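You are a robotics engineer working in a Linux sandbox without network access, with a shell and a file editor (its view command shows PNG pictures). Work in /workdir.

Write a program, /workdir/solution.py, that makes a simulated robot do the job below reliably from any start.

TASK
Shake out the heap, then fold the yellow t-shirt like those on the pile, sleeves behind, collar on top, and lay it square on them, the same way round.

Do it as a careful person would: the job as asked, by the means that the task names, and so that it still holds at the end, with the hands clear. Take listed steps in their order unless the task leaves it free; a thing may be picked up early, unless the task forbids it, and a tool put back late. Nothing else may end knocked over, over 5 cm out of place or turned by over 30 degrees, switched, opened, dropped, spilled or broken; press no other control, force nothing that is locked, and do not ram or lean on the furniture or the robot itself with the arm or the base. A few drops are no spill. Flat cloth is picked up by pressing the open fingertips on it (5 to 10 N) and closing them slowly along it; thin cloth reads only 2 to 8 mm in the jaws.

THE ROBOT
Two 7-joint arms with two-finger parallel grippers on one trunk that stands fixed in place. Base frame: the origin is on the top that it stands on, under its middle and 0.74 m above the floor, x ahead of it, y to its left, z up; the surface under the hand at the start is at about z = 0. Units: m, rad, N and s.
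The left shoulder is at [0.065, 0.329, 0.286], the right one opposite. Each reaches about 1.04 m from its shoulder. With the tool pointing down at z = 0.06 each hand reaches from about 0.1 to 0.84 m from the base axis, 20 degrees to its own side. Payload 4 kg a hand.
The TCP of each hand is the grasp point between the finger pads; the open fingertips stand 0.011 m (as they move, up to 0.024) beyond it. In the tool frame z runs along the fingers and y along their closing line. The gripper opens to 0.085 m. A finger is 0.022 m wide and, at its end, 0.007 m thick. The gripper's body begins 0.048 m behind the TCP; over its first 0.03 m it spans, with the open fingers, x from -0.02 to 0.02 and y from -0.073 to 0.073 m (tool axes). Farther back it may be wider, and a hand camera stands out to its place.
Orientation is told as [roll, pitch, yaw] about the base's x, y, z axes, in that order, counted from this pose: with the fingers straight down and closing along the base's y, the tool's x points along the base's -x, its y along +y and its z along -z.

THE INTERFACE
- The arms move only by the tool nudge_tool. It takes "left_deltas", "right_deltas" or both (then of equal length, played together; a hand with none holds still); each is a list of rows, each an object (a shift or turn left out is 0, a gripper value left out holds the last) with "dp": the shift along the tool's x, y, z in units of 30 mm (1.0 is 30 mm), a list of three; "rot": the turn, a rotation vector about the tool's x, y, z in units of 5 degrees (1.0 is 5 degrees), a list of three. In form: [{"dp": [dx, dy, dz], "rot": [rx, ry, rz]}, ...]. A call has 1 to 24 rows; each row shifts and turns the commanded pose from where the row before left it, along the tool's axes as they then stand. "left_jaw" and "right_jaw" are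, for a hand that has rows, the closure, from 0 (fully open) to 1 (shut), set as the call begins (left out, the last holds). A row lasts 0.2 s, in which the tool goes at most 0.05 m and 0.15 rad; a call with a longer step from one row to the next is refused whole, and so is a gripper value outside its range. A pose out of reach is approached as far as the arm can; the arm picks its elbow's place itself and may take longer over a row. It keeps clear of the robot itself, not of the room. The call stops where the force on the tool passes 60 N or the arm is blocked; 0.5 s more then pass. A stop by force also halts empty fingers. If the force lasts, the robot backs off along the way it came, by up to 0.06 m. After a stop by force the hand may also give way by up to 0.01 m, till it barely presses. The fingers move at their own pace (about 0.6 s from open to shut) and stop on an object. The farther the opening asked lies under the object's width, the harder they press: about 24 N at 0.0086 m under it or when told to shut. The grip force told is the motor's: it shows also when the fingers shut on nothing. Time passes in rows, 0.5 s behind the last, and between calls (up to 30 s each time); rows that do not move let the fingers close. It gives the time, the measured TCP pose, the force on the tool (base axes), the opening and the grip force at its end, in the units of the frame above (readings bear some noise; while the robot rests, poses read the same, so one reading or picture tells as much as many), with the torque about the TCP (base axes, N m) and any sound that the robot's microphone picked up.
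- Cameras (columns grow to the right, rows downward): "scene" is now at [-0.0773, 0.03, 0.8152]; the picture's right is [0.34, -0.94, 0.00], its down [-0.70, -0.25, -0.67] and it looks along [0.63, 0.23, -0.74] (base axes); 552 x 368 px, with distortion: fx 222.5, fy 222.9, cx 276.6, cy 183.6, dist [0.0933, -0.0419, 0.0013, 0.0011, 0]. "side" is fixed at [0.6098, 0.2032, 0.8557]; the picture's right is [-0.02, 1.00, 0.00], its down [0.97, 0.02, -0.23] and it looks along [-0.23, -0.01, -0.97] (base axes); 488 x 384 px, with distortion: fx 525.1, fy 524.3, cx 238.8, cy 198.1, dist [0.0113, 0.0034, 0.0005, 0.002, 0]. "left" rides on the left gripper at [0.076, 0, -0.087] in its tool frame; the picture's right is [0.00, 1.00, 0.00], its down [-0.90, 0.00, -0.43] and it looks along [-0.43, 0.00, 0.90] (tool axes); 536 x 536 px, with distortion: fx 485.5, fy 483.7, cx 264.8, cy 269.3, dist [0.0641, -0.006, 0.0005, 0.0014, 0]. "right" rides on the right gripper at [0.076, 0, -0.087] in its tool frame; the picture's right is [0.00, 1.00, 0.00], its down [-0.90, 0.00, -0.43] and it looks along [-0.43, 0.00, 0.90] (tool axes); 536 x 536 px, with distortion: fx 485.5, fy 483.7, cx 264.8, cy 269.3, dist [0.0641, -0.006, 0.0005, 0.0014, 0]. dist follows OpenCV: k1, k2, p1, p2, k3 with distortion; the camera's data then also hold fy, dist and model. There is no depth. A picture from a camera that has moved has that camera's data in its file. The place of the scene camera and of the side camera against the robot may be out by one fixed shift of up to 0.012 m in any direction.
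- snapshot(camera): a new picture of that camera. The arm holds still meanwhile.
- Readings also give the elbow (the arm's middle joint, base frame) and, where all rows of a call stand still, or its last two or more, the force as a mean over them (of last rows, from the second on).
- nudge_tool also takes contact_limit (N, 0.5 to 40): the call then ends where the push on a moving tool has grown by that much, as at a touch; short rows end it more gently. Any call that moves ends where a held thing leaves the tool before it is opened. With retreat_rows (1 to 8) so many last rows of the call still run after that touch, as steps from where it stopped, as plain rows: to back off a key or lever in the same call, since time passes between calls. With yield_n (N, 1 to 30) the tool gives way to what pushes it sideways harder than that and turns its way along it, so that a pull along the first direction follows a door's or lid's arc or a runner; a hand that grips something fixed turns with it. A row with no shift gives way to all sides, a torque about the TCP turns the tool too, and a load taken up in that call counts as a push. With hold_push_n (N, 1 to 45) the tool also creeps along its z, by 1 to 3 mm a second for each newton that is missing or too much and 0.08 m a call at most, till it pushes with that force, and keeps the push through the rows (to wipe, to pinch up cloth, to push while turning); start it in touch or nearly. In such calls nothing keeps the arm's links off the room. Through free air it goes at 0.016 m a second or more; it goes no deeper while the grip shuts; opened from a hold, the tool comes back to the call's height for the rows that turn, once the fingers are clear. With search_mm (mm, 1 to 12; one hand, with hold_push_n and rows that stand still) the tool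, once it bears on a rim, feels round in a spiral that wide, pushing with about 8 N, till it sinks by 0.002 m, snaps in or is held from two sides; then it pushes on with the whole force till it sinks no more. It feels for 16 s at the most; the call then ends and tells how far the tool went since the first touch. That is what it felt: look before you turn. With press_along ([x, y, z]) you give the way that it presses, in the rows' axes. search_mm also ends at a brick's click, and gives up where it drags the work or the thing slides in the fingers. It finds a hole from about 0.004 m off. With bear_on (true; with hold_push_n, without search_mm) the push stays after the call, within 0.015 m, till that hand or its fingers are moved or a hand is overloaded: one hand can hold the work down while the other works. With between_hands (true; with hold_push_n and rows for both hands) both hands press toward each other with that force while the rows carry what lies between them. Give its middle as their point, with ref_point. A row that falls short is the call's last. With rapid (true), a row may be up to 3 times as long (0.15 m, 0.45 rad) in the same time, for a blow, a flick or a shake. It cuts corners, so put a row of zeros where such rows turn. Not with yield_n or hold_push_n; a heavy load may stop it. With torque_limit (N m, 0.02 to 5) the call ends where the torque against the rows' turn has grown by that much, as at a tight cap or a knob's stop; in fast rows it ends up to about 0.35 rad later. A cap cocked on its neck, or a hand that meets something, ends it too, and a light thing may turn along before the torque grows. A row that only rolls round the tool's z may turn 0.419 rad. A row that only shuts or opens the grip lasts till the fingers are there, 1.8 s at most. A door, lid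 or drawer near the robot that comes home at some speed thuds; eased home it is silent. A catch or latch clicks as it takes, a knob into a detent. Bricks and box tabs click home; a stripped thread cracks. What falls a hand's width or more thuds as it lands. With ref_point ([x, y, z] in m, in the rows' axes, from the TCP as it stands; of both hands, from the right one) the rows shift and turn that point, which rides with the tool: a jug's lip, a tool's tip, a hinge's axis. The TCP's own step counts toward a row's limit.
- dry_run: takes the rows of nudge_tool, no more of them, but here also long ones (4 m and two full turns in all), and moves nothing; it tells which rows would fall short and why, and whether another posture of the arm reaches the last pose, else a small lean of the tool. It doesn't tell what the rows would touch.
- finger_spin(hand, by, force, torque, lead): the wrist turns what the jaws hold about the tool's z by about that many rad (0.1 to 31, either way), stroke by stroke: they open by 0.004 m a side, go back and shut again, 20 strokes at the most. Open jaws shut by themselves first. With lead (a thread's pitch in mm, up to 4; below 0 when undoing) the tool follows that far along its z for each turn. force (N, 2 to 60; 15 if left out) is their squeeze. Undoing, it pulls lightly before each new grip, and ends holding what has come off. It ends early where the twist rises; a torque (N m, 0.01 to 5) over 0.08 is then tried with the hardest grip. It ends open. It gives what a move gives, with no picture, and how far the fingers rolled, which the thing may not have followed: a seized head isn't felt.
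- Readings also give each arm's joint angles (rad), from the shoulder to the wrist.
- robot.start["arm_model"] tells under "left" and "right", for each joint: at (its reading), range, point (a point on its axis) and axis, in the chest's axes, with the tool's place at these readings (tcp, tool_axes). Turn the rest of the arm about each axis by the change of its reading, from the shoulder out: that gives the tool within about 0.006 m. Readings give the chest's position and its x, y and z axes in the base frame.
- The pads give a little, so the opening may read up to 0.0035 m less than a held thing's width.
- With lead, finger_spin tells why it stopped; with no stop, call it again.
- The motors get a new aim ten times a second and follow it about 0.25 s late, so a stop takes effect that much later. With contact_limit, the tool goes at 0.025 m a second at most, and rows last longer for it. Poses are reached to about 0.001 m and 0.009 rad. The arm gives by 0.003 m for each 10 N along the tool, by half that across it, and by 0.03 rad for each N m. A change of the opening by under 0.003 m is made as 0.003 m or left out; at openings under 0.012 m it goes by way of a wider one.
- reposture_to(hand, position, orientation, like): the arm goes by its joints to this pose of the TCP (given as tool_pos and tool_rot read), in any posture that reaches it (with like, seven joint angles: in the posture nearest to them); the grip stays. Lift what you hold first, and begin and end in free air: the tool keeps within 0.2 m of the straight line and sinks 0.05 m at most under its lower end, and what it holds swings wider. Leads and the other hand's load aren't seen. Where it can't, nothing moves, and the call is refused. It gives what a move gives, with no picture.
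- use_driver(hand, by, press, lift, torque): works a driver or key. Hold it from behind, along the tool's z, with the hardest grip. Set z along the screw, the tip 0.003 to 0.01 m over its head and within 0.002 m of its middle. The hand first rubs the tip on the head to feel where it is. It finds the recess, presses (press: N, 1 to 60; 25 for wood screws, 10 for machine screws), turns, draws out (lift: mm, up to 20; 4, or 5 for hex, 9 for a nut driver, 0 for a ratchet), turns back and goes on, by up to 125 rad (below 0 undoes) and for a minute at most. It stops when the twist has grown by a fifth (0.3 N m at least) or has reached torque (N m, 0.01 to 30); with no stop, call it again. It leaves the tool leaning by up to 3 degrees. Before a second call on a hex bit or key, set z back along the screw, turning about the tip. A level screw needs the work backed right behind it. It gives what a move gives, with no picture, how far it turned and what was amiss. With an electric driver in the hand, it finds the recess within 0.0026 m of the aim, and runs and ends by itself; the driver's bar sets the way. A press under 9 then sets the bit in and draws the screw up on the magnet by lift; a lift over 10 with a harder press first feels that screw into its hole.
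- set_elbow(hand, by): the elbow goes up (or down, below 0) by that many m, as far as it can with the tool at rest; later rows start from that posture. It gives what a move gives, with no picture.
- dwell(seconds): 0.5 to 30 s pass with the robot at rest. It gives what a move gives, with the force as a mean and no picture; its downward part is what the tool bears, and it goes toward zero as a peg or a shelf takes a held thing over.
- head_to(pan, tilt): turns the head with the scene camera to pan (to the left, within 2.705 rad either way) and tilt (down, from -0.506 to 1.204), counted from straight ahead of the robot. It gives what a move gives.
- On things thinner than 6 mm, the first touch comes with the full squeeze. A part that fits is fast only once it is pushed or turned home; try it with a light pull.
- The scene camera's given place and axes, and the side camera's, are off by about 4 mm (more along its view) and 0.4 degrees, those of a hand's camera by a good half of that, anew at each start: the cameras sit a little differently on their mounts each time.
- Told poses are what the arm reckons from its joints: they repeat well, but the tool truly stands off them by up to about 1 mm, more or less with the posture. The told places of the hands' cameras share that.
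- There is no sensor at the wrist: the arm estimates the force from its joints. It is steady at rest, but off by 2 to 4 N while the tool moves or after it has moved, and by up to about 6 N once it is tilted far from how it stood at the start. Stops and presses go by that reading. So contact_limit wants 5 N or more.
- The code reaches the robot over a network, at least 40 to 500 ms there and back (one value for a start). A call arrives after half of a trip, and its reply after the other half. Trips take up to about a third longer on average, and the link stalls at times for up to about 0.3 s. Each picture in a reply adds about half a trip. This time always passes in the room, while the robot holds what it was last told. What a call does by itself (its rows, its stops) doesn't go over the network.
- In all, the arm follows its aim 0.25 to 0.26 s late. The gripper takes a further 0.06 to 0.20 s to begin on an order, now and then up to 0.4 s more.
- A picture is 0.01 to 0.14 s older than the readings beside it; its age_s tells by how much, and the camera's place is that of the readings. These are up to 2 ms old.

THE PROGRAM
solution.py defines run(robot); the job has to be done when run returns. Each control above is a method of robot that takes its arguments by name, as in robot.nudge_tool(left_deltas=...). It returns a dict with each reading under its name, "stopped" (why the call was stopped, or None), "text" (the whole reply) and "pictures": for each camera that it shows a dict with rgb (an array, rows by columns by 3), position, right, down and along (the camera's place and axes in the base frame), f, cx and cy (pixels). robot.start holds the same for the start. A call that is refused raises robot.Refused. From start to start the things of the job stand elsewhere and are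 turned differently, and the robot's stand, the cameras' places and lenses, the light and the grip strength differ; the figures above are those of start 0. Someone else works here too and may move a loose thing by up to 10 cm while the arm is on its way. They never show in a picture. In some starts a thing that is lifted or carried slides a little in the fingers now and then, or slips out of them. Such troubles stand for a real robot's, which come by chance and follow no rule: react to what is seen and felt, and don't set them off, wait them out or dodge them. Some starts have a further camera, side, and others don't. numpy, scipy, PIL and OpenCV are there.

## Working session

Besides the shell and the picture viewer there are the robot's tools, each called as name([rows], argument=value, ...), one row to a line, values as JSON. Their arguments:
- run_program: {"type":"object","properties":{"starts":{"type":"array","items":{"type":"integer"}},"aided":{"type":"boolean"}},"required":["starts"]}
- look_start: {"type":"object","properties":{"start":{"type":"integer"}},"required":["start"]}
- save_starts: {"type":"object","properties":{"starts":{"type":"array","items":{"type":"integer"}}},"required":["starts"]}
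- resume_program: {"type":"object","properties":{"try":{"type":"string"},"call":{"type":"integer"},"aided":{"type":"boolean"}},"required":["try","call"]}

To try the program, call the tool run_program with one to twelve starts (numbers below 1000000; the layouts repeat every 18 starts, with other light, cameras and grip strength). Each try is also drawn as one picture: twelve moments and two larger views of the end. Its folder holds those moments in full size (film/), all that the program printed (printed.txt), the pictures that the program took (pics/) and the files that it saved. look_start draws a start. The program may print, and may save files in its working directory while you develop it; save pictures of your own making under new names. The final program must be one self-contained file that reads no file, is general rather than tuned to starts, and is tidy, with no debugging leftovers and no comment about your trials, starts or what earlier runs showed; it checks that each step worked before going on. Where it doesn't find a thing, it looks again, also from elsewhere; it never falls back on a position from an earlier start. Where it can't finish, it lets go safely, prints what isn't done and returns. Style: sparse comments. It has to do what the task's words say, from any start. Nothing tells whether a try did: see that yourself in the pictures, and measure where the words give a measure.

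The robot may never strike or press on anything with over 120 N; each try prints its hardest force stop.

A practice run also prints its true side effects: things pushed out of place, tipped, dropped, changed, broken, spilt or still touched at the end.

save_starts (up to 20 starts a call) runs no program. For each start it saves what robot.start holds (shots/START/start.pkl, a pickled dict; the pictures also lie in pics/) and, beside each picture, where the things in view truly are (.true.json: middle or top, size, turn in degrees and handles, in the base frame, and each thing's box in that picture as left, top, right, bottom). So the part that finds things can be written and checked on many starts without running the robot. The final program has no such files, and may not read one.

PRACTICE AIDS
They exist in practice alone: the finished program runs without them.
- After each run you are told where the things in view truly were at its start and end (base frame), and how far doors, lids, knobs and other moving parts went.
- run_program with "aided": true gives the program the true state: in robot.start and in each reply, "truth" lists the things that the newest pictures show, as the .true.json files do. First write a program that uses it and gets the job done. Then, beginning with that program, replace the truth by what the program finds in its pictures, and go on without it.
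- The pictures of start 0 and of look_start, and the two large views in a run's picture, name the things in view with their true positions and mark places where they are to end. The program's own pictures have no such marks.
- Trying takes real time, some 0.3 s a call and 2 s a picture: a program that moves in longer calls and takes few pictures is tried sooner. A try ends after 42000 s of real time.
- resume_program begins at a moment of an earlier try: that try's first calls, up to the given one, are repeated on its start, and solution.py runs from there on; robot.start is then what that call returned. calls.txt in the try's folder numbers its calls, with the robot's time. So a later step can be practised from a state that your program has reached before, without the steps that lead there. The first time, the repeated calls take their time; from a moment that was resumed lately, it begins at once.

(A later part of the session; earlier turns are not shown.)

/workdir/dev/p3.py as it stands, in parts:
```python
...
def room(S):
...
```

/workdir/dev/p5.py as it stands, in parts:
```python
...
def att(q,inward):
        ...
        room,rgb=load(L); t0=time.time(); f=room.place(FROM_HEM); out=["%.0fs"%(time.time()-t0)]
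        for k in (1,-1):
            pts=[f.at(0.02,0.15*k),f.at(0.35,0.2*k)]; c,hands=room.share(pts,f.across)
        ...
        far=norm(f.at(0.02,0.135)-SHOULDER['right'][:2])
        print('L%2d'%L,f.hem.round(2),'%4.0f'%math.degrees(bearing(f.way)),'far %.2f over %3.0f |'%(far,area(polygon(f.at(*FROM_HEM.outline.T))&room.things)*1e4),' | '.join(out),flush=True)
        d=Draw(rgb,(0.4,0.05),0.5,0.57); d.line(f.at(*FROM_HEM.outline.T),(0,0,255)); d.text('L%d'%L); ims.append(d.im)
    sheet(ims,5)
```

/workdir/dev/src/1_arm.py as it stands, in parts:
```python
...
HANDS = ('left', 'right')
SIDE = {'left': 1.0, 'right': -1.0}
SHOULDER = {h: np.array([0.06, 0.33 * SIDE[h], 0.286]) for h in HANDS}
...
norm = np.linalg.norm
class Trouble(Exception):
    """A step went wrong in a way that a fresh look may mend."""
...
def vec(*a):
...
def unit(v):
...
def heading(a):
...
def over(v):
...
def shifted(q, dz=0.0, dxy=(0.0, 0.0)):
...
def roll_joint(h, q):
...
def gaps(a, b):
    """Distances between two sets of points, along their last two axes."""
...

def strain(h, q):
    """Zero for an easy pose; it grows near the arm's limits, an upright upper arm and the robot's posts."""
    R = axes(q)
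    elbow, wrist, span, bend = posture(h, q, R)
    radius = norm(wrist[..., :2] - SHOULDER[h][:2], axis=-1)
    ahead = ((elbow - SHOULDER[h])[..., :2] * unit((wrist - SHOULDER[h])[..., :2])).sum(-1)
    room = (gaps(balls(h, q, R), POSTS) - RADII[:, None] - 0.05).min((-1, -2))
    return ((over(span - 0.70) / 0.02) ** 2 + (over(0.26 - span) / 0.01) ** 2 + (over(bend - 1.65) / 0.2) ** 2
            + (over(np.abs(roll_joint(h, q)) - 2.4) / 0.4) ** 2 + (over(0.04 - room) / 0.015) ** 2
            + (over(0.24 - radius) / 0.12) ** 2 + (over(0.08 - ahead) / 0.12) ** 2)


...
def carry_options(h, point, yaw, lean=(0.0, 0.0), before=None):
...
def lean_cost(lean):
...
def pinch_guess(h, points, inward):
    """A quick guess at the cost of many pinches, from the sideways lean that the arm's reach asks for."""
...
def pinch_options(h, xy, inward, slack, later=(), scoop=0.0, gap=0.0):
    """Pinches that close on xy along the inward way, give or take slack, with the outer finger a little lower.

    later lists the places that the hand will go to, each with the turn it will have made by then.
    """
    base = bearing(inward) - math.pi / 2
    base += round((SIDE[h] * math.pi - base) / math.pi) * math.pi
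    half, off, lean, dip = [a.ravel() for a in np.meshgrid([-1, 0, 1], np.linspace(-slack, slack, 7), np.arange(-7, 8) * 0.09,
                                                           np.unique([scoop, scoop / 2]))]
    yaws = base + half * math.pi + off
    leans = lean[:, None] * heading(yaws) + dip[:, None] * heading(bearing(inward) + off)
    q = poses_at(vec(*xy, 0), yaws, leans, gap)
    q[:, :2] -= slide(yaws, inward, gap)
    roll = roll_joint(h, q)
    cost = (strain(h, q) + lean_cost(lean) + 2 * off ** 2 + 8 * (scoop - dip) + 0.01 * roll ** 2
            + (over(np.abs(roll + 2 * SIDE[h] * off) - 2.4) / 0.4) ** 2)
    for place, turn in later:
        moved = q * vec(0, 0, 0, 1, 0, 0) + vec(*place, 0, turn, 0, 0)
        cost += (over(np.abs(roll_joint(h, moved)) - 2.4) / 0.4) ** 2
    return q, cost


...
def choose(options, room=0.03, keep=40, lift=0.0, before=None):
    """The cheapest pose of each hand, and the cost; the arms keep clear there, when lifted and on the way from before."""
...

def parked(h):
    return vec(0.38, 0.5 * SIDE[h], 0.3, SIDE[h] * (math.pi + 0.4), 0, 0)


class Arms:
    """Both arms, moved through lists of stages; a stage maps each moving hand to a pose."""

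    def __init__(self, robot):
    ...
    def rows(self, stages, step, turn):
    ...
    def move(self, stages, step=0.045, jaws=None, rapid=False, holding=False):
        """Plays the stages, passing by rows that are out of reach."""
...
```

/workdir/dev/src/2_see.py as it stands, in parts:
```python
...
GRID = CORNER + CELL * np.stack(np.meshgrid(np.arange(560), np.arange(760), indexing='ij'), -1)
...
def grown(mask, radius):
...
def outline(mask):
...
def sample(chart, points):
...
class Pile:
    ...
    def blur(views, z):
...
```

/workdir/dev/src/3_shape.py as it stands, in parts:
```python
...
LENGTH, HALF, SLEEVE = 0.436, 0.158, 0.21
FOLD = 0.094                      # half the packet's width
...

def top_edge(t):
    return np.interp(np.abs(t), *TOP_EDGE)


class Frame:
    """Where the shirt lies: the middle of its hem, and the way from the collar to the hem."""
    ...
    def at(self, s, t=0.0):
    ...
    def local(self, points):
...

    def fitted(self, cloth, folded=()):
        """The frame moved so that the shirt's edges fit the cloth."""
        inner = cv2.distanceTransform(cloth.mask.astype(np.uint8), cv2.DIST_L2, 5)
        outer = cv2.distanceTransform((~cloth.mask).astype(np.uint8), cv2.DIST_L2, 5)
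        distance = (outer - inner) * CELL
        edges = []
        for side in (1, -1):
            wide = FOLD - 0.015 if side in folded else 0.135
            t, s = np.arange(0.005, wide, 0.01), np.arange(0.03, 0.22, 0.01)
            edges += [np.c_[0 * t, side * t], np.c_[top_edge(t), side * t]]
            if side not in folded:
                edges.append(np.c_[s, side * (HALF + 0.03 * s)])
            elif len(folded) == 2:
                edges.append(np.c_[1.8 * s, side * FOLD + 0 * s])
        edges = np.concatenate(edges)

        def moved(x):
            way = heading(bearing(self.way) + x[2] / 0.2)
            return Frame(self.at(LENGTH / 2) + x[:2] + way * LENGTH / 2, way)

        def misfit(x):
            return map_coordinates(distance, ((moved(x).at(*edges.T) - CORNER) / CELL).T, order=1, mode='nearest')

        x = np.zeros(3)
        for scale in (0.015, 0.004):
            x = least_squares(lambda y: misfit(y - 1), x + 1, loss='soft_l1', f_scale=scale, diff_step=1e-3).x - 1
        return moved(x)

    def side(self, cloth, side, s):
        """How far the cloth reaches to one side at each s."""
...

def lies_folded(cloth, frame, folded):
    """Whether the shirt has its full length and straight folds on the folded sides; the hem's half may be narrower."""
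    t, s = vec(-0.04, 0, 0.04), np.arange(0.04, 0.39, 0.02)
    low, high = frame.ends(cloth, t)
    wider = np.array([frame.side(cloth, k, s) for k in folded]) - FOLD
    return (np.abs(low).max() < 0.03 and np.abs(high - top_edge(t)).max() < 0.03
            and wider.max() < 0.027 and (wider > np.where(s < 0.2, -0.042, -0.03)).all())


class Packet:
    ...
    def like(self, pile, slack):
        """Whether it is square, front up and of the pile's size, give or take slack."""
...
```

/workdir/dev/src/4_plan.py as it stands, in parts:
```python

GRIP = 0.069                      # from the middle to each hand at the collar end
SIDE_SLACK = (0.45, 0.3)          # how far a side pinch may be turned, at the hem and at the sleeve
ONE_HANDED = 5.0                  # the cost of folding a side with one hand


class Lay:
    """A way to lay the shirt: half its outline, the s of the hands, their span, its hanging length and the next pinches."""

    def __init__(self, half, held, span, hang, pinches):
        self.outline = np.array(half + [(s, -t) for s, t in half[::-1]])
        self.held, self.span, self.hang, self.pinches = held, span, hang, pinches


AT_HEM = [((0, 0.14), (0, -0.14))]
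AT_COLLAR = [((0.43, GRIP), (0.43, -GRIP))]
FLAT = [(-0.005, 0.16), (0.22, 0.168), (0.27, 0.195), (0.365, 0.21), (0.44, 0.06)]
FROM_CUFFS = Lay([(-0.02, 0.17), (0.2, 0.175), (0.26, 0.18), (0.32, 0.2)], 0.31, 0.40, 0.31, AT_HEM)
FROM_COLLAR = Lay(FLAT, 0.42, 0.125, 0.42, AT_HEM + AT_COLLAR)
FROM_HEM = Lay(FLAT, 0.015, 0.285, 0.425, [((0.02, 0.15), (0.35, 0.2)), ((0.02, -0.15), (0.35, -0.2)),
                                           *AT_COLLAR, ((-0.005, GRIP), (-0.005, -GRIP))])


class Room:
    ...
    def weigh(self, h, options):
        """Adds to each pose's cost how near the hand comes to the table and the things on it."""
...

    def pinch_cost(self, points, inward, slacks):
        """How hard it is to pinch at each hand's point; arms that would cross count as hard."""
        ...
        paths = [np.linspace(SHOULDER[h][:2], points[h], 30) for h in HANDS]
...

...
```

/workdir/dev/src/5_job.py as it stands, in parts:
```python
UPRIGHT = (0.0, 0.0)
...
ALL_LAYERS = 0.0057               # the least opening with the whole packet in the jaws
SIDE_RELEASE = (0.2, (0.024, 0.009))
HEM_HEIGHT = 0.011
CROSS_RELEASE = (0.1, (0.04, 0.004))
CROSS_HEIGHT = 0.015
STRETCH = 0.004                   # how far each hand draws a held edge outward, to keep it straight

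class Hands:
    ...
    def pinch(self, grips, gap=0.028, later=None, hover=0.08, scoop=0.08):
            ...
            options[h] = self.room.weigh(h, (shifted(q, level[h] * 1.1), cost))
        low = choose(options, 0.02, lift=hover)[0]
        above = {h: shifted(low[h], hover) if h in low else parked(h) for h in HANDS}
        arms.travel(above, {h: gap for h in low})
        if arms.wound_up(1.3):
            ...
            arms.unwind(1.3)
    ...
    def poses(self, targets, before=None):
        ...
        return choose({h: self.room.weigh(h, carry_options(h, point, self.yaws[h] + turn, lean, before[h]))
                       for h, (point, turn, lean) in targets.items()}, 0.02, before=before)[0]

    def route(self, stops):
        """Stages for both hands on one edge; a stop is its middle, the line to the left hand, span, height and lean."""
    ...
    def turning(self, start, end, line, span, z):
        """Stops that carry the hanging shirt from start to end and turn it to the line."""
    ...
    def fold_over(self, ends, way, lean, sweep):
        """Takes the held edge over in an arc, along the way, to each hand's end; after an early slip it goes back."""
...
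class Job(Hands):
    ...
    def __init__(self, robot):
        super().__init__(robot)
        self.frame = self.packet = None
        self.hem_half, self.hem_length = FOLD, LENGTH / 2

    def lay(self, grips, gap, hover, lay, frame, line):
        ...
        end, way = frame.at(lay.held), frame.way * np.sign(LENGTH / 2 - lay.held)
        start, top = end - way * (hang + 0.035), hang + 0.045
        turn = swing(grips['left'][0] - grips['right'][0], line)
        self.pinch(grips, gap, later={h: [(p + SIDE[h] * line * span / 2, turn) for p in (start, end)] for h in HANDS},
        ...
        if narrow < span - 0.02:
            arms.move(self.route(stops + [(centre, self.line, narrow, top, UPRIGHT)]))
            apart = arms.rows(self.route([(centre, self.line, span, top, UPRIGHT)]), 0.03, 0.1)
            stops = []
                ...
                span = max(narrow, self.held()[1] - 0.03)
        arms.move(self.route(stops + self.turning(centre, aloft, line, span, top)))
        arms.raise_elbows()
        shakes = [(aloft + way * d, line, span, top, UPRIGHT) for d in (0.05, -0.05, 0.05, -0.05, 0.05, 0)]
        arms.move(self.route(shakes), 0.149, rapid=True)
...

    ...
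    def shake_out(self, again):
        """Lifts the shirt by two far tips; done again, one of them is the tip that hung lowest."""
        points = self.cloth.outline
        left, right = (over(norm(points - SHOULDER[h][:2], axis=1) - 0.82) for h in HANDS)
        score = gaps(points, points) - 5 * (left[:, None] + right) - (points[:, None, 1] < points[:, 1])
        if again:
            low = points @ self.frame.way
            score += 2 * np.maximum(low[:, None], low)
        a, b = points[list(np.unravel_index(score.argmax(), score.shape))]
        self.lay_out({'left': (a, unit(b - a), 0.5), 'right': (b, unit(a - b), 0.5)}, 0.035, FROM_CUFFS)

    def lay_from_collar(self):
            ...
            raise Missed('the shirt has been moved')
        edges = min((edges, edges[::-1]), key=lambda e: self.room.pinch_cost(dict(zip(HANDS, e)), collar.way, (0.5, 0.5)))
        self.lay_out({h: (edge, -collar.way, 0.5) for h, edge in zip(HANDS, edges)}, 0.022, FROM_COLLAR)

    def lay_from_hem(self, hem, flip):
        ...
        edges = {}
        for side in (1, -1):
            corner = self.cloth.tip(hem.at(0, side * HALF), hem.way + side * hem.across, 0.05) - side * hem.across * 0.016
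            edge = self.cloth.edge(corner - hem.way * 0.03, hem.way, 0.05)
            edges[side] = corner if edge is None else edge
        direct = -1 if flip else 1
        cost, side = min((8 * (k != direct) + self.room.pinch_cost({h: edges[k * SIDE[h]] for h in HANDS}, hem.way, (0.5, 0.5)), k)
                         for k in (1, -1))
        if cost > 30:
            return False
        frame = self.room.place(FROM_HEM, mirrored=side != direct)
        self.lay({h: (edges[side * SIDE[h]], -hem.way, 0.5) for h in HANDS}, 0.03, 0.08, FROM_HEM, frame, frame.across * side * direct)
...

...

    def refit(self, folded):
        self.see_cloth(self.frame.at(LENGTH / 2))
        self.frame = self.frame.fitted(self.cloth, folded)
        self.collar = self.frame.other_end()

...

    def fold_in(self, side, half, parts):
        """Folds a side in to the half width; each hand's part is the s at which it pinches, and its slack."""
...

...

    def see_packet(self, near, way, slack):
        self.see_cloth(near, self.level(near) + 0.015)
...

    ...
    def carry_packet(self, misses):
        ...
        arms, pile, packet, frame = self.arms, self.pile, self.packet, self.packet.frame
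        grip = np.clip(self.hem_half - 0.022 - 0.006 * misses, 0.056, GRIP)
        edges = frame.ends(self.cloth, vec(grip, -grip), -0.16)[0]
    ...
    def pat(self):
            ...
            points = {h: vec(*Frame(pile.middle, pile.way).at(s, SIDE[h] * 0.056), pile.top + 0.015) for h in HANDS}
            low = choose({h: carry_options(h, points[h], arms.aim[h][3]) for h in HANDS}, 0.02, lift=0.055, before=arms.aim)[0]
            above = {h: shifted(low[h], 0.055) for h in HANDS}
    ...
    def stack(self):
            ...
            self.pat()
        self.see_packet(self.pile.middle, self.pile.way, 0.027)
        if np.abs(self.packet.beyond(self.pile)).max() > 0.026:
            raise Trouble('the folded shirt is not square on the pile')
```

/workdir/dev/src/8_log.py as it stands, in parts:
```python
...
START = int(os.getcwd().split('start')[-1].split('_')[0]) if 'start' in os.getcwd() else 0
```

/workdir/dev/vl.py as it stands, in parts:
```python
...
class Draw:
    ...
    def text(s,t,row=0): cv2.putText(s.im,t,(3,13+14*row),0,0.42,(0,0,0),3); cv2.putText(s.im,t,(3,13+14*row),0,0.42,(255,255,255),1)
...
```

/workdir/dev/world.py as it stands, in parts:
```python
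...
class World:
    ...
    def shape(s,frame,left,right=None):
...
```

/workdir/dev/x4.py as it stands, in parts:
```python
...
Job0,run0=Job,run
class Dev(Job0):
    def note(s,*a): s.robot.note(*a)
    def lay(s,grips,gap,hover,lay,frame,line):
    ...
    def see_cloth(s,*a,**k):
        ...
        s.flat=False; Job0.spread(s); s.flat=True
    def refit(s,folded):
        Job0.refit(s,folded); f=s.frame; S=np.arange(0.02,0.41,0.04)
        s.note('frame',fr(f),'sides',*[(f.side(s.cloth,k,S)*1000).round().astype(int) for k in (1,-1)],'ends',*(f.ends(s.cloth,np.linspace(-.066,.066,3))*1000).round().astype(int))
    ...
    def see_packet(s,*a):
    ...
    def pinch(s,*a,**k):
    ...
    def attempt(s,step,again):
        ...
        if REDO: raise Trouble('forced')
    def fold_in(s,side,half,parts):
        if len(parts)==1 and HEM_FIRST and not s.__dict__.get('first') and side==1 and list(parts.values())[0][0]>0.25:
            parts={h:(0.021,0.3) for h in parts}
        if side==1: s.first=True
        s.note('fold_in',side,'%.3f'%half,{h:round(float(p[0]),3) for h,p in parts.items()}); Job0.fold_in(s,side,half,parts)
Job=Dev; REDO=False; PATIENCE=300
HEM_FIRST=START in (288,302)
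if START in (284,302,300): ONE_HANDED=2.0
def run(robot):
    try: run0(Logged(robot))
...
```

View /workdir/dev/v/a.png

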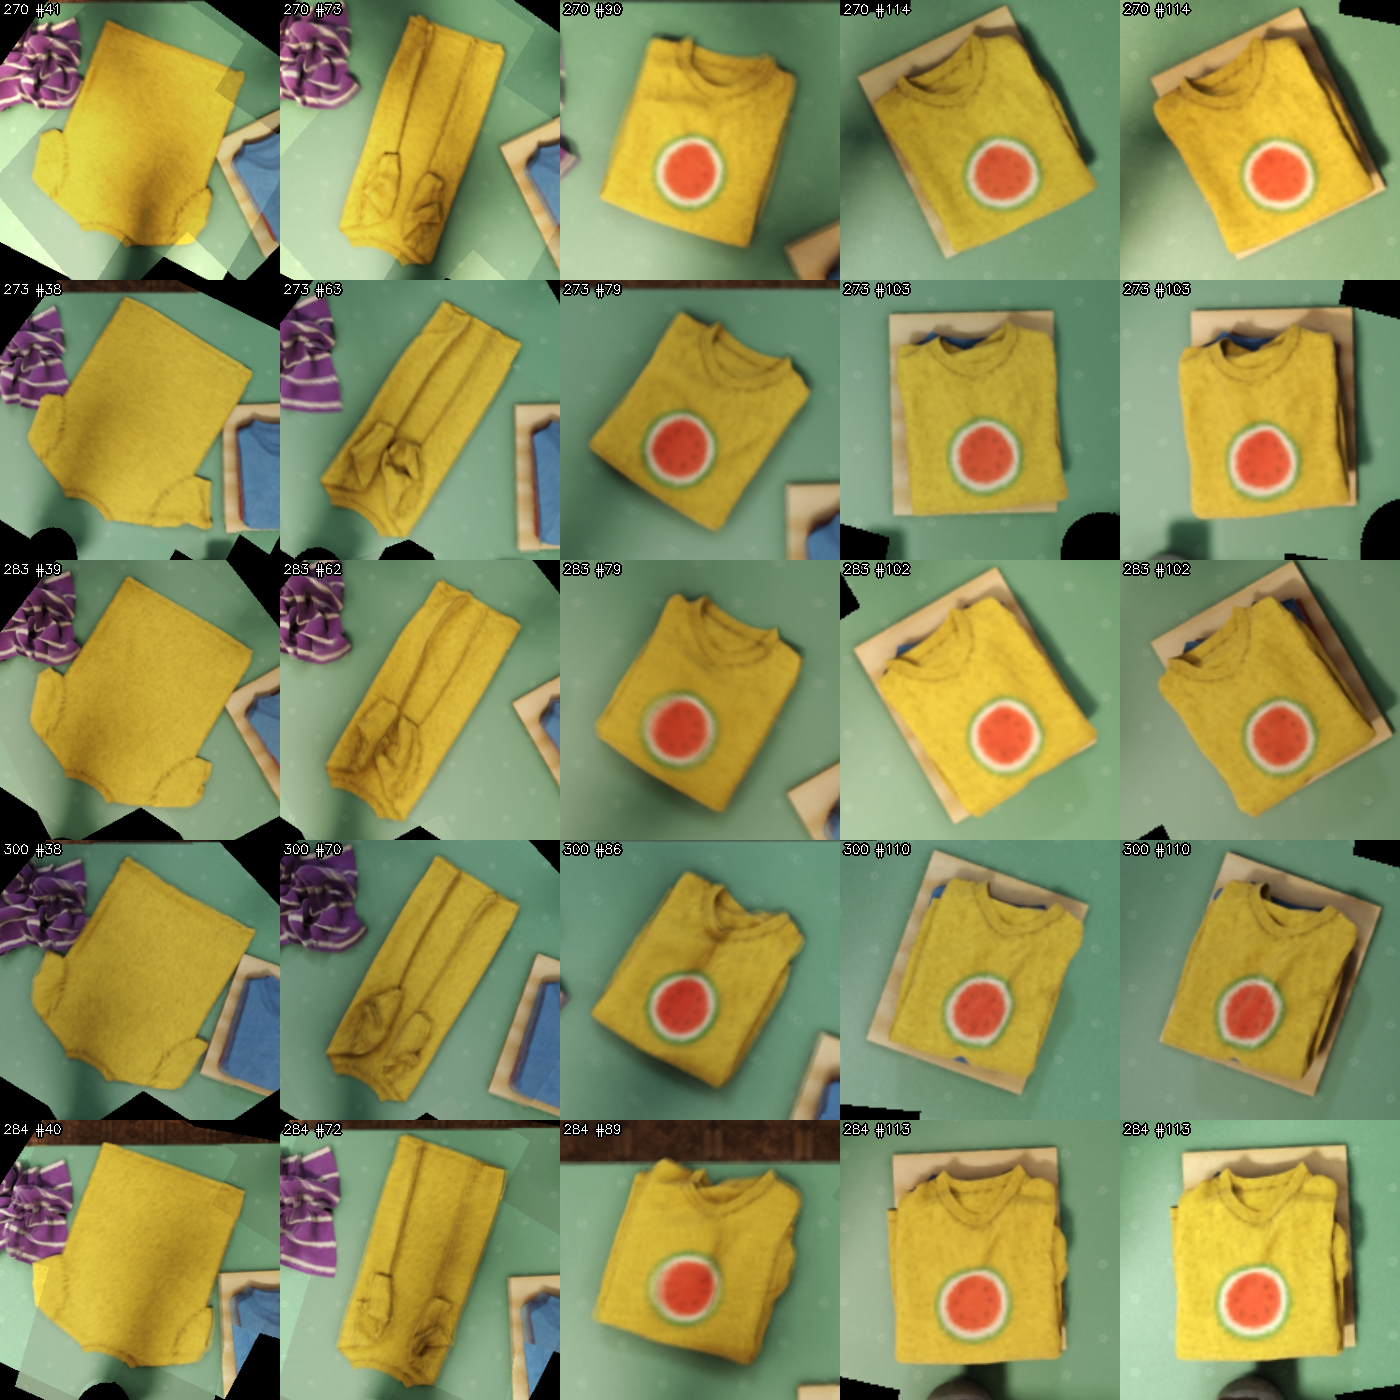

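```bash
cd /workdir/dev; for s in 284 270 302; do echo == $s; grep "^#" ../runs/013_start$s/log.txt | cut -c1-220 | head -24; done; cat sq.py
```

```text
== 284
# cloth area 0.029 motif 0 whole True hem 0.00
# lay span 0.40 to [0.53 0.19] -20.0
# cloth area 0.098 motif 0 whole True hem 1.14 [0.462 0.442] 55.7 False
# lay span 0.28 to [0.58 0.18] -20.0
# cloth area 0.143 motif 0 whole True hem 1.15 [0.582 0.18 ] -19.3 True
# fold_in 1 0.094 {'left': 0.351}
# frame [0.581 0.18 ] -18.9 sides [157 141 125 109 102  99  98  97  98  95] [161 163 159 160 161 160 172 185 191 173] ends [ 0 -2  0] [429 424 423]
# fold_in 1 0.094 {'left': 0.039}
# frame [0.581 0.179] -19.0 sides [107 106 107 106 103 100  98  97  96  95] [161 164 161 160 161 160 169 185 190 175] ends [-1 -3 -2] [430 425 424]
# fold_in -1 0.096 {'left': 0.021, 'right': 0.354}
# frame [0.582 0.177] -19.1 sides [111 108 109 108 104 101 100  99  98  96] [ 95  98 102 101 100  99  98  99  98  97] ends [ 0 -3 -3] [431 426 426]
# pile [ 0.2212 -0.0263] 3.4 top 0.050 size 0.220 0.183
# packet [0.5167 0.201 ] -16.0 size 0.233 0.216 fill 0.87 motif 36 beyond 
# packet [ 0.2194 -0.0247] 3.2 size 0.236 0.210 fill 0.89 motif 32 beyond [[7, 15], [6, 13], [10, 12], [9, 16]]
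# TROUBLE Trouble('the folded shirt is not like those on the pile')
# cloth area 0.046 motif 35 whole True hem 0.08 [0.302 0.08 ] 47.2 False
# lay span 0.12 to [0.58 0.21] -10.0
# missed a pinch came up empty
# cloth area 0.045 motif 34 whole True hem 0.05 [0.294 0.083] 48.7 False
# lay span 0.40 to [0.53 0.18] -20.0
# cloth area 0.086 motif 13 whole True hem 0.64 [0.178 0.25 ] -175.5 False
# TROUBLE Trouble('the shirt would not lie flat')
== 270
# cloth area 0.029 motif 0 whole True hem 0.00
# lay span 0.40 to [0.46 0.39] 0.0
# cloth area 0.093 motif 1 whole True hem 1.13 [0.382 0.227] -64.0 False
# lay span 0.28 to [0.63 0.2 ] -20.0
# cloth area 0.141 motif 0 whole True hem 1.14 [0.631 0.201] -20.3 True
# fold_in 1 0.094 {'left': 0.343}
# frame [0.631 0.203] -20.0 sides [158 144 127 110  98  94  90  90  91  85] [160 160 159 163 163 163 173 188 187 176] ends [0 0 1] [426 421 420]
# fold_in 1 0.094 {'left': 0.036}
# frame [0.631 0.202] -20.3 sides [ 96  96 100  98  96  94  90  90  90  88] [161 159 161 163 163 163 175 188 188 177] ends [ 0 -1 -5] [428 422 423]
# fold_in -1 0.092 {'right': 0.021, 'left': 0.354}
# frame [0.636 0.206] -19.1 sides [94 95 98 97 95 94 93 92 92 92] [94 95 96 95 96 95 94 93 92 91] ends [-2  0 -3] [431 426 426]
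# pile [ 0.35   -0.0281] 26.6 top 0.049 size 0.220 0.184
# packet [0.5622 0.2324] -17.9 size 0.229 0.189 fill 0.93 motif 29 beyond 
# packet [ 0.3516 -0.0308] 28.4 size 0.233 0.203 fill 0.89 motif 30 beyond [[4, 10], [10, 9], [3, 16], [9, 3]]
# DONE
== 302
# cloth area 0.028 motif 0 whole True hem 0.00
# lay span 0.40 to [0.53 0.2 ] -20.0
# cloth area 0.100 motif 0 whole True hem 1.15 [0.367 0.07 ] -90.2 False
# lay span 0.28 to [0.56 0.19] -20.0
# cloth area 0.140 motif 0 whole True hem 1.14 [0.565 0.185] -23.3 True
# fold_in 1 0.094 {'left': 0.021}
# frame [0.565 0.18 ] -25.7 sides [ 95  94  96  97 111 128 184 180 181 126] [161 158 160 161 163 165 195 225 211 165] ends [ 4  5 -1] [423 416 413]
# fold_in 1 0.094 {'left': 0.325}
# frame [0.565 0.181] -25.6 sides [ 92  95  97  98 100 101  97  91  90  93] [162 159 160 161 163 164 194 225 211 164] ends [ 4  5 -1] [425 416 409]
# fold_in -1 0.094 {'left': 0.021, 'right': 0.322}
# frame [0.573 0.185] -24.4 sides [87 88 90 94 97 98 94 91 91 92] [101  94  93  94  95  93  94  92  93  91] ends [-4  7 10] [433 421 415]
# pile [ 0.2241 -0.022 ] 3.4 top 0.058 size 0.215 0.182
# packet [0.4949 0.2242] -21.9 size 0.208 0.196 fill 0.89 motif 38 beyond 
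# packet [ 0.237 -0.024] 0.0 size 0.202 0.192 fill 0.91 motif 31 beyond [[12, -4], [1, 14], [-13, 2], [-25, 8]]
# DONE
# python3 sq.py RUN start:k,k,k ... : chosen looks (index among looks), one row per start
from seq import *
px=int(os.environ.get('PX',240)); rows=[]
for a in sys.argv[2:]:
    S,_,ks=a.partition(':'); Ls=looks(f'../runs/{sys.argv[1]}_start{S}')
    ks=[int(k) for k in (ks or os.environ.get('K','3,4,5,6,7,8')).split(',')]; row=[]
    for k in ks:
        if k>=len(Ls): continue
        L=Ls[k]; c=middle(L,0.005); A=area(vote(L,yellow,0.005)[0]>0.5); half=0.3 if A>0.1 else 0.26 if A>0.06 else 0.17
        P=lay.truth(int(S)%18)['folded blue t-shirt']['centre'][:2]; on=norm(c-P)<0.07
        if on: c=np.array(P)
        d=Draw(rgbmap(L[-1:] if on else L,0.062 if on else 0.015 if A<0.06 else 0.005),c,half,(px+.5)*CELL/2/half); d.text(f'{S} k{k} #{L[0].n}'); row.append(d.im[:px,:px])
    rows.append(row)
if os.environ.get('COLS'): sheet(sum(rows,[]),int(os.environ['COLS']))
else: n=max(map(len,rows)); sheet([im for r in rows for im in r+[r[0]*0]*(n-len(r))],n)
```

```bash
cd /workdir/dev; python3 - <<'EOF'
import re
def sub(fn, pairs):
    s=open(fn).read()
    for a,b in pairs:
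        assert s.count(a)==1,(fn,a,s.count(a))
        s=s.replace(a,b)
    open(fn,'w').write(s)

sub('src/1_arm.py',[
("""def strain(h, q):""","""def roll_cost(roll):
    return (over(np.abs(roll) - 2.65) / 0.25) ** 2


def strain(h, q):"""),
("""            + (over(np.abs(roll_joint(h, q)) - 2.4) / 0.4) ** 2 + (over(0.04 - room) / 0.015) ** 2""",
 """            + roll_cost(roll_joint(h, q)) + (over(0.04 - room) / 0.015) ** 2"""),
("""    cost = (strain(h, q) + lean_cost(lean) + 2 * off ** 2 + 8 * (scoop - dip) + 0.01 * roll ** 2
            + (over(np.abs(roll + 2 * SIDE[h] * off) - 2.4) / 0.4) ** 2)
    for place, turn in later:
        moved = q * vec(0, 0, 0, 1, 0, 0) + vec(*place, 0, turn, 0, 0)
        cost += (over(np.abs(roll_joint(h, moved)) - 2.4) / 0.4) ** 2
    return q, cost
""","""    cost = strain(h, q) + lean_cost(lean) + 2 * off ** 2 + 8 * (scoop - dip) + 0.01 * roll ** 2
    rolls = [roll_joint(h, q * vec(0, 0, 0, 1, 0, 0) + vec(*place, 0, turn, 0, 0)) for place, turn in later]
    return q, cost + over(roll_cost(np.array([roll + 2 * SIDE[h] * off, *rolls])).max(0) - roll_cost(roll))
"""),
("""def parked(h):
    return vec(0.38, 0.5 * SIDE[h], 0.3, SIDE[h] * (math.pi + 0.4), 0, 0)
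""","""def parked(h):
    return vec(0.38, 0.5 * SIDE[h], 0.3, SIDE[h] * (math.pi + 0.4), 0, 0)


def or_parked(options):
    return {h: options.get(h, (parked(h)[None], np.zeros(1))) for h in HANDS}
"""),
])

sub('src/3_shape.py',[
("""

def top_edge(t):""","""OPEN_SIDE = np.linspace((0.03, HALF + 0.001), (0.21, HALF + 0.006), 19)
FOLDED_SIDE = np.linspace((0.05, FOLD), (0.38, FOLD), 19)


def top_edge(t):"""),
('''    def fitted(self, cloth, folded=()):
        """The frame moved so that the shirt's edges fit the cloth."""
''','''    def fitted(self, cloth, sides=(OPEN_SIDE, OPEN_SIDE)):
        """The frame moved so that the shirt's ends, and the known points (s, |t|) of its two sides, fit the cloth."""
'''),
("""        for side in (1, -1):
            wide = FOLD - 0.015 if side in folded else 0.135
            t, s = np.arange(0.005, wide, 0.01), np.arange(0.03, 0.22, 0.01)
            edges += [np.c_[0 * t, side * t], np.c_[top_edge(t), side * t]]
            if side not in folded:
                edges.append(np.c_[s, side * (HALF + 0.03 * s)])
            elif len(folded) == 2:
                edges.append(np.c_[1.8 * s, side * FOLD + 0 * s])
        edges = np.concatenate(edges)
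""","""        for side, known in zip((1, -1), sides):
            t = np.arange(0.005, 0.135 if known is OPEN_SIDE else FOLD - 0.015, 0.01)
            edges += [np.c_[0 * t, side * t], np.c_[top_edge(t), side * t], known * (1, side)]
        edges = np.concatenate(edges)
"""),
])

sub('src/4_plan.py',[
("""GRIP = 0.069                      # from the middle to each hand at the collar end
SIDE_SLACK = (0.45, 0.3)          # how far a side pinch may be turned, at the hem and at the sleeve
ONE_HANDED = 5.0                  # the cost of folding a side with one hand
""","""GRIP = 0.072                      # from the middle to each hand at the collar end
ROOM = 0.016                      # between the arms, where they work side by side
"""),
('''    """A way to lay the shirt: half its outline, the s of the hands, their span, its hanging length and the next pinches."""

    def __init__(self, half, held, span, hang, pinches):
        self.outline = np.array(half + [(s, -t) for s, t in half[::-1]])
        self.held, self.span, self.hang, self.pinches = held, span, hang, pinches


AT_HEM = [((0, 0.14), (0, -0.14))]
AT_COLLAR = [((0.43, GRIP), (0.43, -GRIP))]
''','''    """A way to lay the shirt: half its outline, the s of the hands, their span and its hanging length.

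    The pinches that follow are points (s, t), mirrored in t: at its ends for both hands, at its sides for one.
    """

    def __init__(self, half, held, span, hang, ends, sides=()):
        self.outline = np.array(half + [(s, -t) for s, t in half[::-1]])
        self.held, self.span, self.hang, self.ends = held, span, hang, ends
        self.sides = [(s, k * t) for s, t in sides for k in (1, -1)]


AT_HEM, AT_COLLAR = (0.0, 0.14), (0.43, GRIP)
'''),
("""FROM_CUFFS = Lay([(-0.02, 0.17), (0.2, 0.175), (0.26, 0.18), (0.32, 0.2)], 0.31, 0.40, 0.31, AT_HEM)
FROM_COLLAR = Lay(FLAT, 0.42, 0.125, 0.42, AT_HEM + AT_COLLAR)
FROM_HEM = Lay(FLAT, 0.015, 0.285, 0.425, [((0.02, 0.15), (0.35, 0.2)), ((0.02, -0.15), (0.35, -0.2)),
                                           *AT_COLLAR, ((-0.005, GRIP), (-0.005, -GRIP))])
""","""FROM_TIPS = Lay([(-0.03, 0.19), (0.2, 0.2), (0.33, 0.22)], 0.31, 0.40, 0.31, [AT_HEM])
FROM_COLLAR = Lay(FLAT, 0.42, 0.125, 0.42, [AT_HEM, AT_COLLAR])
FROM_HEM = Lay(FLAT, 0.015, 0.285, 0.425, [AT_COLLAR, (-0.005, GRIP)], [(0.025, 0.15), (0.35, 0.195)])
"""),
])
s=open('src/4_plan.py').read()
i=s.index("    def pinch_cost(self, points"); 
s=s[:i]+'''    def pinch_cost(self, points, inward, slack):
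        """How hard it is to pinch at each hand's point; arms that would cross count as hard."""
        options = {h: self.weigh(h, pinch_options(h, p, inward, slack)) for h, p in points.items()}
        paths = [np.linspace(SHOULDER[h][:2], points.get(h, parked(h)[:2]), 30) for h in HANDS]
        return choose(or_parked(options), ROOM, 25, 0.1)[1] + 4 * (gaps(*paths).min() < 0.03)

    def best_hand(self, point, inward):
        """The cost of a pinch by the hand that finds it easier, and that hand."""
        return min((self.pinch_cost({h: point}, inward, 0.3), h) for h in HANDS)

    def cost(self, frame, lay):
        """How hard the arms would find the pinches on a shirt that lies there."""
        ends = [self.pinch_cost({h: frame.at(s, SIDE[h] * t) for h in HANDS}, frame.way, 0.3) for s, t in lay.ends]
        return 2 * sum(ends) + sum(self.best_hand(frame.at(*point), frame.across)[0] for point in lay.sides)

    def crowding(self, lay, ways):
        """For each way and each place of the hem on a 1 cm grid, how much of the shirt would lie badly."""
        cost = (4.0 * self.things + 2.5 * ~self.top + 3 * (GRID[..., 0] < 0.02)).astype(np.float32)
        for post in (*SHOULDER.values(), vec(0.02, 0, 0), vec(0.06, 0, 0)):
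            cost[norm(GRID - post[:2], axis=-1) < 0.055] = 4
        cost, charts = cv2.blur(cost, (5, 5))[::5, ::5], []
        touched = lay.sides + [(s, k * t) for s, t in lay.ends + [(lay.held, lay.span / 2)] for k in (1, -1)]
        cells = np.moveaxis(np.indices((111, 111)), 0, -1) * 0.01
        for way in ways:
            frame = Frame(vec(0.55, 0.55), way)
            kernel = np.zeros(cells.shape[:2], np.float32)
            cv2.fillPoly(kernel, [np.int32(np.round(frame.at(*lay.outline.T) / 0.01))[:, ::-1].copy()], 1)
            for point in touched:
                kernel += 8 * over(1 - norm(cells - frame.at(*point), axis=-1) / 0.045)
            charts.append(cv2.filter2D(cost, -1, kernel, borderType=cv2.BORDER_REPLICATE) / 20)
        return np.array(charts)

    def place(self, lay, like=None, mirrored=False):
        """The best frame to lay the shirt in, with the left hand at t > 0 unless mirrored."""
        half = lay.span / 2 * (-1 if mirrored else 1)
        ways, hems = heading(np.radians(np.arange(0, 360, 10))), GRID[::5, ::5]
        crowd = self.crowding(lay, ways)
        if like:
            crowd += [15 * norm(Frame(hems, w).at(0.2) - like.at(0.2), axis=-1) ** 2 + 1 - w @ like.way for w in ways]
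        k, i, j = np.nonzero(crowd < crowd.min() + 25)
        frames, crowd = Frame(hems[i, j], ways[k]), crowd[k, i, j]
        guess = crowd + sum(np.minimum(*(pinch_guess(h, frames.at(*point), frames.across) for h in HANDS))
                            for point in lay.sides)
        for s, t in lay.ends + [(lay.held, half)]:
            guess += sum(pinch_guess(h, frames.at(s, SIDE[h] * t), frames.way) for h in HANDS)
            guess += 8 * over(-0.1 - frames.way[:, 0] * np.sign(t))
        best, found = np.inf, None
        for _ in range(30):
            n = guess.argmin()
            if guess[n] > best - 0.5:
                break
            frame = Frame(frames.hem[n], frames.way[n])
            drawn = frame.way * np.sign(LENGTH / 2 - lay.held)
            ends = {h: carry_options(h, vec(*frame.at(lay.held, SIDE[h] * half) + 0.04 * drawn, 0.03),
                                     SIDE[h] * math.pi, -0.5 * drawn) for h in HANDS}
            cost = crowd[n] + self.cost(frame, lay) + choose({h: self.weigh(h, ends[h]) for h in HANDS})[1]
            if max(guess[n], cost) < best:
                best, found = max(guess[n], cost), frame
            guess[(k == k[n]) & (norm(frames.hem - frame.hem, axis=1) < 0.021)] = np.inf
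        return found
'''
open('src/4_plan.py','w').write(s)

sub('src/5_job.py',[
("""SIDE_RELEASE = (0.2, (0.024, 0.009))
HEM_HEIGHT = 0.011
CROSS_RELEASE = (0.1, (0.04, 0.004))
CROSS_HEIGHT = 0.015
""","""ALOFT = 0.49                      # height of the fingertips with the shirt hanging clear of all things
"""),
("""        low = choose(options, 0.02, lift=hover)[0]
        above = {h: shifted(low[h], hover) if h in low else parked(h) for h in HANDS}
""","""        low = {h: q for h, q in choose(or_parked(options), ROOM, lift=hover)[0].items() if h in grips}
        above = {h: shifted(low[h], hover) if h in low else parked(h) for h in HANDS}
"""),
("""                       for h, (point, turn, lean) in targets.items()}, 0.02, before=before)[0]""",
 """                       for h, (point, turn, lean) in targets.items()}, ROOM, before=before)[0]"""),
("""        self.frame = self.packet = None
""","""        self.frame = self.packet = self.sides = None
"""),
("""        start, top = end - way * (hang + 0.035), hang + 0.045
""","""        start = end - way * (hang + 0.035)
"""),
("""            arms.move(self.route(stops + [(centre, self.line, narrow, top, UPRIGHT)]))
            apart = arms.rows(self.route([(centre, self.line, span, top, UPRIGHT)]), 0.03, 0.1)""",
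"""            arms.move(self.route(stops + [(centre, self.line, narrow, ALOFT, UPRIGHT)]))
            apart = arms.rows(self.route([(centre, self.line, span, ALOFT, UPRIGHT)]), 0.03, 0.1)"""),
("self.turning(centre, aloft, line, span, top)","self.turning(centre, aloft, line, span, ALOFT)"),
("(aloft + way * d, line, span, top, UPRIGHT)","(aloft + way * d, line, span, ALOFT, UPRIGHT)"),
("""        points = self.cloth.outline
        left, right = (over(norm(points - SHOULDER[h][:2], axis=1) - 0.82) for h in HANDS)
        score = gaps(points, points) - 5 * (left[:, None] + right) - (points[:, None, 1] < points[:, 1])
""","""        points = self.cloth.outline
        taken = sample(grown(self.room.things, 0.008), points + 0.02 * unit(self.cloth.middle - points))
        left, right = (5 * over(norm(points - SHOULDER[h][:2], axis=1) - 0.82) + taken for h in HANDS)
        score = gaps(points, points) - left[:, None] - right - (points[:, None, 1] < points[:, 1])
"""),
("0.035, FROM_CUFFS)","0.035, FROM_TIPS)"),
("collar.way, (0.5, 0.5)))","collar.way, 0.5))"),
("""        cost, side = min((8 * (k != direct) + self.room.pinch_cost({h: edges[k * SIDE[h]] for h in HANDS}, hem.way, (0.5, 0.5)), k)
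                         for k in (1, -1))
        if cost > 30:
            return False
""","""        cost, side = min((8 * (k != direct) + self.room.pinch_cost({h: edges[k * SIDE[h]] for h in HANDS}, hem.way, 0.5), k)
                         for k in (1, -1))
        if cost > 30 or sample(grown(self.room.things, 0.008), np.array([*edges.values()]) - 0.02 * hem.way).any():
            return False
"""),
("""    def refit(self, folded):
        self.see_cloth(self.frame.at(LENGTH / 2))
        self.frame = self.frame.fitted(self.cloth, folded)
""","""    def refit(self):
        self.see_cloth(self.frame.at(LENGTH / 2))
        self.frame = self.frame.fitted(self.cloth, self.sides.values())
"""),
])
s=open('src/5_job.py').read()
i=s.index("    def fold_in(self, side, half"); j=s.index("    def see_packet(self")
s=s[:i]+'''    def fold_in(self, side, s):
        """Takes a side's edge at s with one hand and folds it onto the back."""
        frame, inward = self.frame, -side * self.frame.across
        edge = frame.at(s, side * frame.side(self.cloth, side, s)[0])
        hand = self.room.best_hand(edge + 0.01 * inward, inward)[1]
        self.pinch({hand: (edge, inward, 0.3)})
        s, t = frame.local(self.tip(hand))
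        s, line, z = (min(s, 0.024), FOLD - 0.007, 0.011) if s < 0.08 else (s, FOLD + 0.007, 0.018)
        end = vec(*frame.at(s, t - side * 2 * max(side * t - line, 0.018)), z)
        self.fold_over({hand: end}, inward, 0.2, (0.024, 0.009))

    def fold_sleeve(self, side):
        frame = self.frame
        tip = self.cloth.tip(frame.at(0.36, side * SLEEVE), side * frame.across - 0.6 * frame.way, 0.08)
        self.fold_in(side, np.clip(frame.local(tip)[0] - 0.022, 0.31, 0.37))

    def tuck_in(self, side):
        """Folds in what sticks out farthest on a side, as a rule the hem's corner; tells whether there was anything."""
        frame = self.frame
        s = np.arange(0.015, 0.39, 0.005)
        reach = np.convolve(frame.side(self.cloth, side, s), np.ones(3) / 3, 'same')
        if reach.max() < FOLD + 0.022:
            return False
        s = s[reach.argmax()]
        if s < 0.08:
            corner = self.cloth.tip(frame.at(s, side * reach.max()), frame.way + side * frame.across, 0.08)
            s = frame.local(corner)[0] + 0.021
        self.fold_in(side, s)
        return True

    def fold_side(self, side):
        """Folds a side onto the back, first its sleeve and then the rest."""
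        self.sides[side] = np.empty((0, 2))
        self.attempt(lambda _: self.fold_sleeve(side), self.refit)
        self.refit()
        for _ in range(3):
            if not self.attempt(lambda _: self.tuck_in(side), self.refit):
                break
            self.refit()
        if not lies_folded(self.cloth, self.frame, side):
            raise Trouble('a side did not fold straight')
        s = FOLDED_SIDE[:, 0]
        self.sides[side] = np.c_[s, self.frame.side(self.cloth, side, s)]

    def fold_across(self):
        """Folds the collar end over onto the hem, holding the shoulders together with their flaps."""
        frame = self.frame = self.frame.fitted(self.cloth, (FOLDED_SIDE, FOLDED_SIDE))
        if not all(lies_folded(self.cloth, frame, k) for k in (1, -1)):
            raise Trouble('the sides did not fold straight')
        self.hem_half = min(frame.side(self.cloth, k, vec(0.02, 0.035)).mean() for k in (1, -1))
        t = np.array([k * np.clip(frame.side(self.cloth, k, 0.385)[0] - 0.018, 0.06, 0.08) for k in (1, -1)])
        edges = frame.at(frame.ends(self.cloth, t)[1], t)
        later = {h: [(frame.at(0.0, SIDE[h] * GRIP), 0.0)] for h in HANDS}
        self.pinch({h: (edge, frame.way, 0.3) for h, edge in zip(HANDS, edges)}, 0.043, later, scoop=0.11)
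        ends = {}
        for h in HANDS:
            s, t = frame.local(self.tip(h))
            ends[h] = vec(*frame.at(LENGTH - 0.031 - s, t + SIDE[h] * STRETCH), 0.015)
        self.fold_over(ends, frame.way, 0.1, (0.04, 0.004))

    def fold(self):
        self.sides = {1: OPEN_SIDE, -1: OPEN_SIDE}
        self.fold_side(1)
        self.fold_side(-1)
        self.attempt(lambda _: self.fold_across(), self.refit)

'''+s[j:]
open('src/5_job.py','w').write(s)
sub('src/5_job.py',[
("self.hem_half - 0.022 - 0.006 * misses","self.hem_half - 0.018 - 0.006 * misses"),
("self.see_packet(self.pile.middle, self.pile.way, 0.027)","self.see_packet(self.pile.middle, self.pile.way, 0.034)"),
("max() > 0.026:","max() > 0.03:"),
("0.02, lift=0.055","ROOM, lift=0.055"),
])
sub('src/3_shape.py',[
('''def lies_folded(cloth, frame, folded):
    """Whether the shirt has its full length and straight folds on the folded sides; the hem's half may be narrower."""''',
'''def lies_folded(cloth, frame, side):
    """Whether the shirt has its full length and a straight fold on that side; the hem's half may be narrower."""'''),
("wider = np.array([frame.side(cloth, k, s) for k in folded]) - FOLD","wider = frame.side(cloth, side, s) - FOLD"),
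])
sub('x4.py',[
("    def refit(s,folded):\n        Job0.refit(s,folded);","    def refit(s):\n        Job0.refit(s);"),
("""    def fold_in(s,side,half,parts):
        if len(parts)==1 and HEM_FIRST and not s.__dict__.get('first') and side==1 and list(parts.values())[0][0]>0.25:
            parts={h:(0.021,0.3) for h in parts}
        if side==1: s.first=True
        s.note('fold_in',side,'%.3f'%half,{h:round(float(p[0]),3) for h,p in parts.items()}); Job0.fold_in(s,side,half,parts)
""","""    def fold_in(s,side,at):
        s.note('fold_in',side,'%.3f'%at); Job0.fold_in(s,side,at)
"""),
("""HEM_FIRST=START in (288,302)
if START in (284,302,300): ONE_HANDED=2.0
""",""),
])
s=open('p5.py').read()
i=s.index("        for k in (1,-1):"); j=s.index("        far=")
s=s[:i]+'''        for p in FROM_HEM.sides:
            c,h=room.best_hand(f.at(*p),f.across); q=choose(or_parked({h:room.weigh(h,pinch_options(h,f.at(*p),f.across,0.3))}),ROOM,lift=0.08)[0]
            out.append('%s %3.1f '%(h[0],c)+att(q[h],f.across))
        for s in (0.41,0.03):
            q,c=choose({h:room.weigh(h,pinch_options(h,f.at(s,SIDE[h]*GRIP),f.way,0.3)) for h in HANDS},ROOM,lift=0.08)
            out.append('%3.1f '%c+' '.join(att(q[h],f.way)+' r%.1f'%roll_joint(h,q[h]) for h in HANDS))
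        g=room.place(FROM_TIPS,f)
'''+s[j:]
s=s.replace("d.text('L%d'%L)","d.line(g.at(*FROM_TIPS.outline.T),(255,0,0)); d.text('L%d'%L)").replace("'far %.2f over %3.0f |'%(far,","'over %3.0f |'%(")
open('p5.py','w').write(s)
EOF
sh mk.sh x4.py; time python3 p5.py $(seq 0 17)
```

```text
L 0 [0.63 0.2 ]  -20 over  16 | 0s | l 0.0   0/  0 | l 0.0   0/  0 | l 0.0   0/  0 | l 0.0   0/  0 | 0.2   0/ 10 r-0.7   0/  0 r-0.1 | 0.1   0/  0 r-1.3   0/ -5 r0.5
L 1 [0.58 0.43]  -10 over   0 | 5s | l 0.0   0/  0 | l 0.0   0/  0 | l 0.0   0/  0 | r 0.1   6/  5 | 3.1   0/  0 r-0.3  17/-15 r0.3 | 1.9   0/  0 r-1.1 -11/-26 r0.3
L 2 [ 0.68 -0.02]  -60 over   0 | 7s | l 0.6  11/-15 | l 0.0   0/  0 | l 0.0   0/  0 | l 0.0   0/  0 | 0.1   0/  0 r-0.4   0/ -5 r-0.6 | 0.4 -11/ -5 r-0.8   0/-10 r0.0
L 3 [0.54 0.06]  -30 over  15 | 0s | l 0.0   0/  0 | l 0.0   0/  0 | l 0.0   0/  0 | l 0.0   0/  0 | 1.2 -17/ 21 r-0.4  -6/  0 r-0.5 | 0.1   0/  0 r-1.4   0/ -5 r0.4
L 4 [0.6  0.06]  -30 over   1 | 0s | l 0.0   0/  0 | l 0.0   0/  0 | l 0.0   0/  0 | l 0.0   0/  0 | 0.2   0/ 10 r-0.9   0/  0 r-0.3 | 0.1   0/  0 r-1.4   0/ -5 r0.4
L 5 [0.54 0.07]  -30 over   0 | 0s | l 0.0   0/  0 | l 0.0   0/  0 | l 0.0   0/  0 | l 0.0   0/  0 | 1.2 -11/ 21 r-0.5  -6/  0 r-0.5 | 0.1   0/  0 r-1.4   0/ -5 r0.4
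L 6 [0.63 0.01]  -20 over  11 | 2s | l 0.0   0/  0 | l 0.0   0/  0 | l 0.0   0/  0 | l 0.0   0/  0 | 0.4 -17/ 10 r-1.2   0/  0 r0.0 | 0.1   0/  0 r-1.6   0/  0 r-2.4
L 7 [0.54 0.  ]  -30 over  14 | 4s | l 0.0   0/  0 | l 0.0   0/  0 | l 0.0   0/  0 | l 0.0   0/  0 | 1.9 -11/ 26 r-0.7   0/  0 r-0.3 | 0.1   0/  0 r-1.5   0/ -5 r0.5
L 8 [ 0.44 -0.01]  -60 over  11 | 5s | l 0.0   0/  0 | l 0.0   0/  0 | l 0.0   0/  0 | r 0.1   0/  0 | 1.6   6/ 15 r-0.3  -6/ 10 r-0.9 | 0.1   0/  0 r-1.1   0/ -5 r-0.3
L 9 [0.54 0.03]  -30 over  32 | 2s | l 0.1  -6/  5 | l 1.1  11/ 21 | l 0.0   0/  0 | l 0.0   0/  0 | 1.7 -17/ 21 r-0.6   0/  0 r-0.3 | 0.1   0/  0 r-1.5   0/ -5 r0.4
L10 [ 0.65 -0.01]  -20 over   7 | 1s | l 0.0   0/  0 | l 0.0   0/  0 | l 0.0   0/  0 | l 0.0   0/  0 | 0.1   0/  0 r-1.7   0/ -5 r0.1 | 0.1   0/  0 r-1.6   0/  0 r-2.4
L11 [ 0.65 -0.03]  -20 over   0 | 1s | l 0.0   0/  0 | r 0.0   0/  0 | l 0.0   0/  0 | l 0.0   0/  0 | 0.1   0/  0 r-1.8   0/ -5 r0.1 | 0.1   0/  0 r-1.7   0/  0 r-2.3
L12 [0.62 0.09]  -30 over  30 | 0s | l 0.0   0/  0 | l 0.0   0/  0 | l 0.0   0/  0 | l 0.0   0/  0 | 0.1   0/  5 r-0.8   0/ -5 r-0.2 | 0.1   0/  0 r-1.3   0/ -5 r0.4
L13 [0.65 0.08]  -20 over   4 | 0s | l 0.0   0/  0 | l 0.0   0/  0 | l 0.0   0/  0 | l 0.0   0/  0 | 0.2  -6/ 10 r-1.1   0/  0 r0.0 | 0.1   0/  0 r-1.5   0/  0 r-2.5
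L14 [0.58 0.19]  -20 over  22 | 5s | l 0.0   0/  0 | l 0.0   0/  0 | l 0.0   0/  0 | r 0.7 -17/ 15 | 2.1 -17/ 15 r-0.3   0/ -5 r-0.2 | 0.1   0/  0 r-1.3   0/ -5 r0.5
L15 [0.65 0.01]  -10 over   1 | 2s | l 0.0   0/  0 | r 0.0   0/  0 | l 0.0   0/  0 | r 0.0   0/  0 | 0.1   0/  0 r-2.1   0/ -5 r0.3 | 0.1   0/  0 r-1.8   0/  0 r-2.2
L16 [ 0.47 -0.01]  -60 over  37 | 6s | l 0.0   0/  0 | l 0.1  -6/ -5 | l 0.0   0/  0 | r 0.1   0/  0 | 0.7  11/ 10 r-0.4   0/  5 r-0.8 | 0.1   0/  0 r-1.1   0/ -5 r-0.2
L17 [ 0.4  -0.08]  -70 over   1 | 1s | l 0.0   0/  0 | l 0.0   0/  0 | l 0.0   0/  0 | r 0.1   0/  5 | 0.7   0/ 15 r-0.3   0/ 10 r-0.9 | 0.1   0/  0 r-1.1   0/ -5 r-0.5
real	0m48.547s
user	1m6.206s
sys	0m11.364s
```

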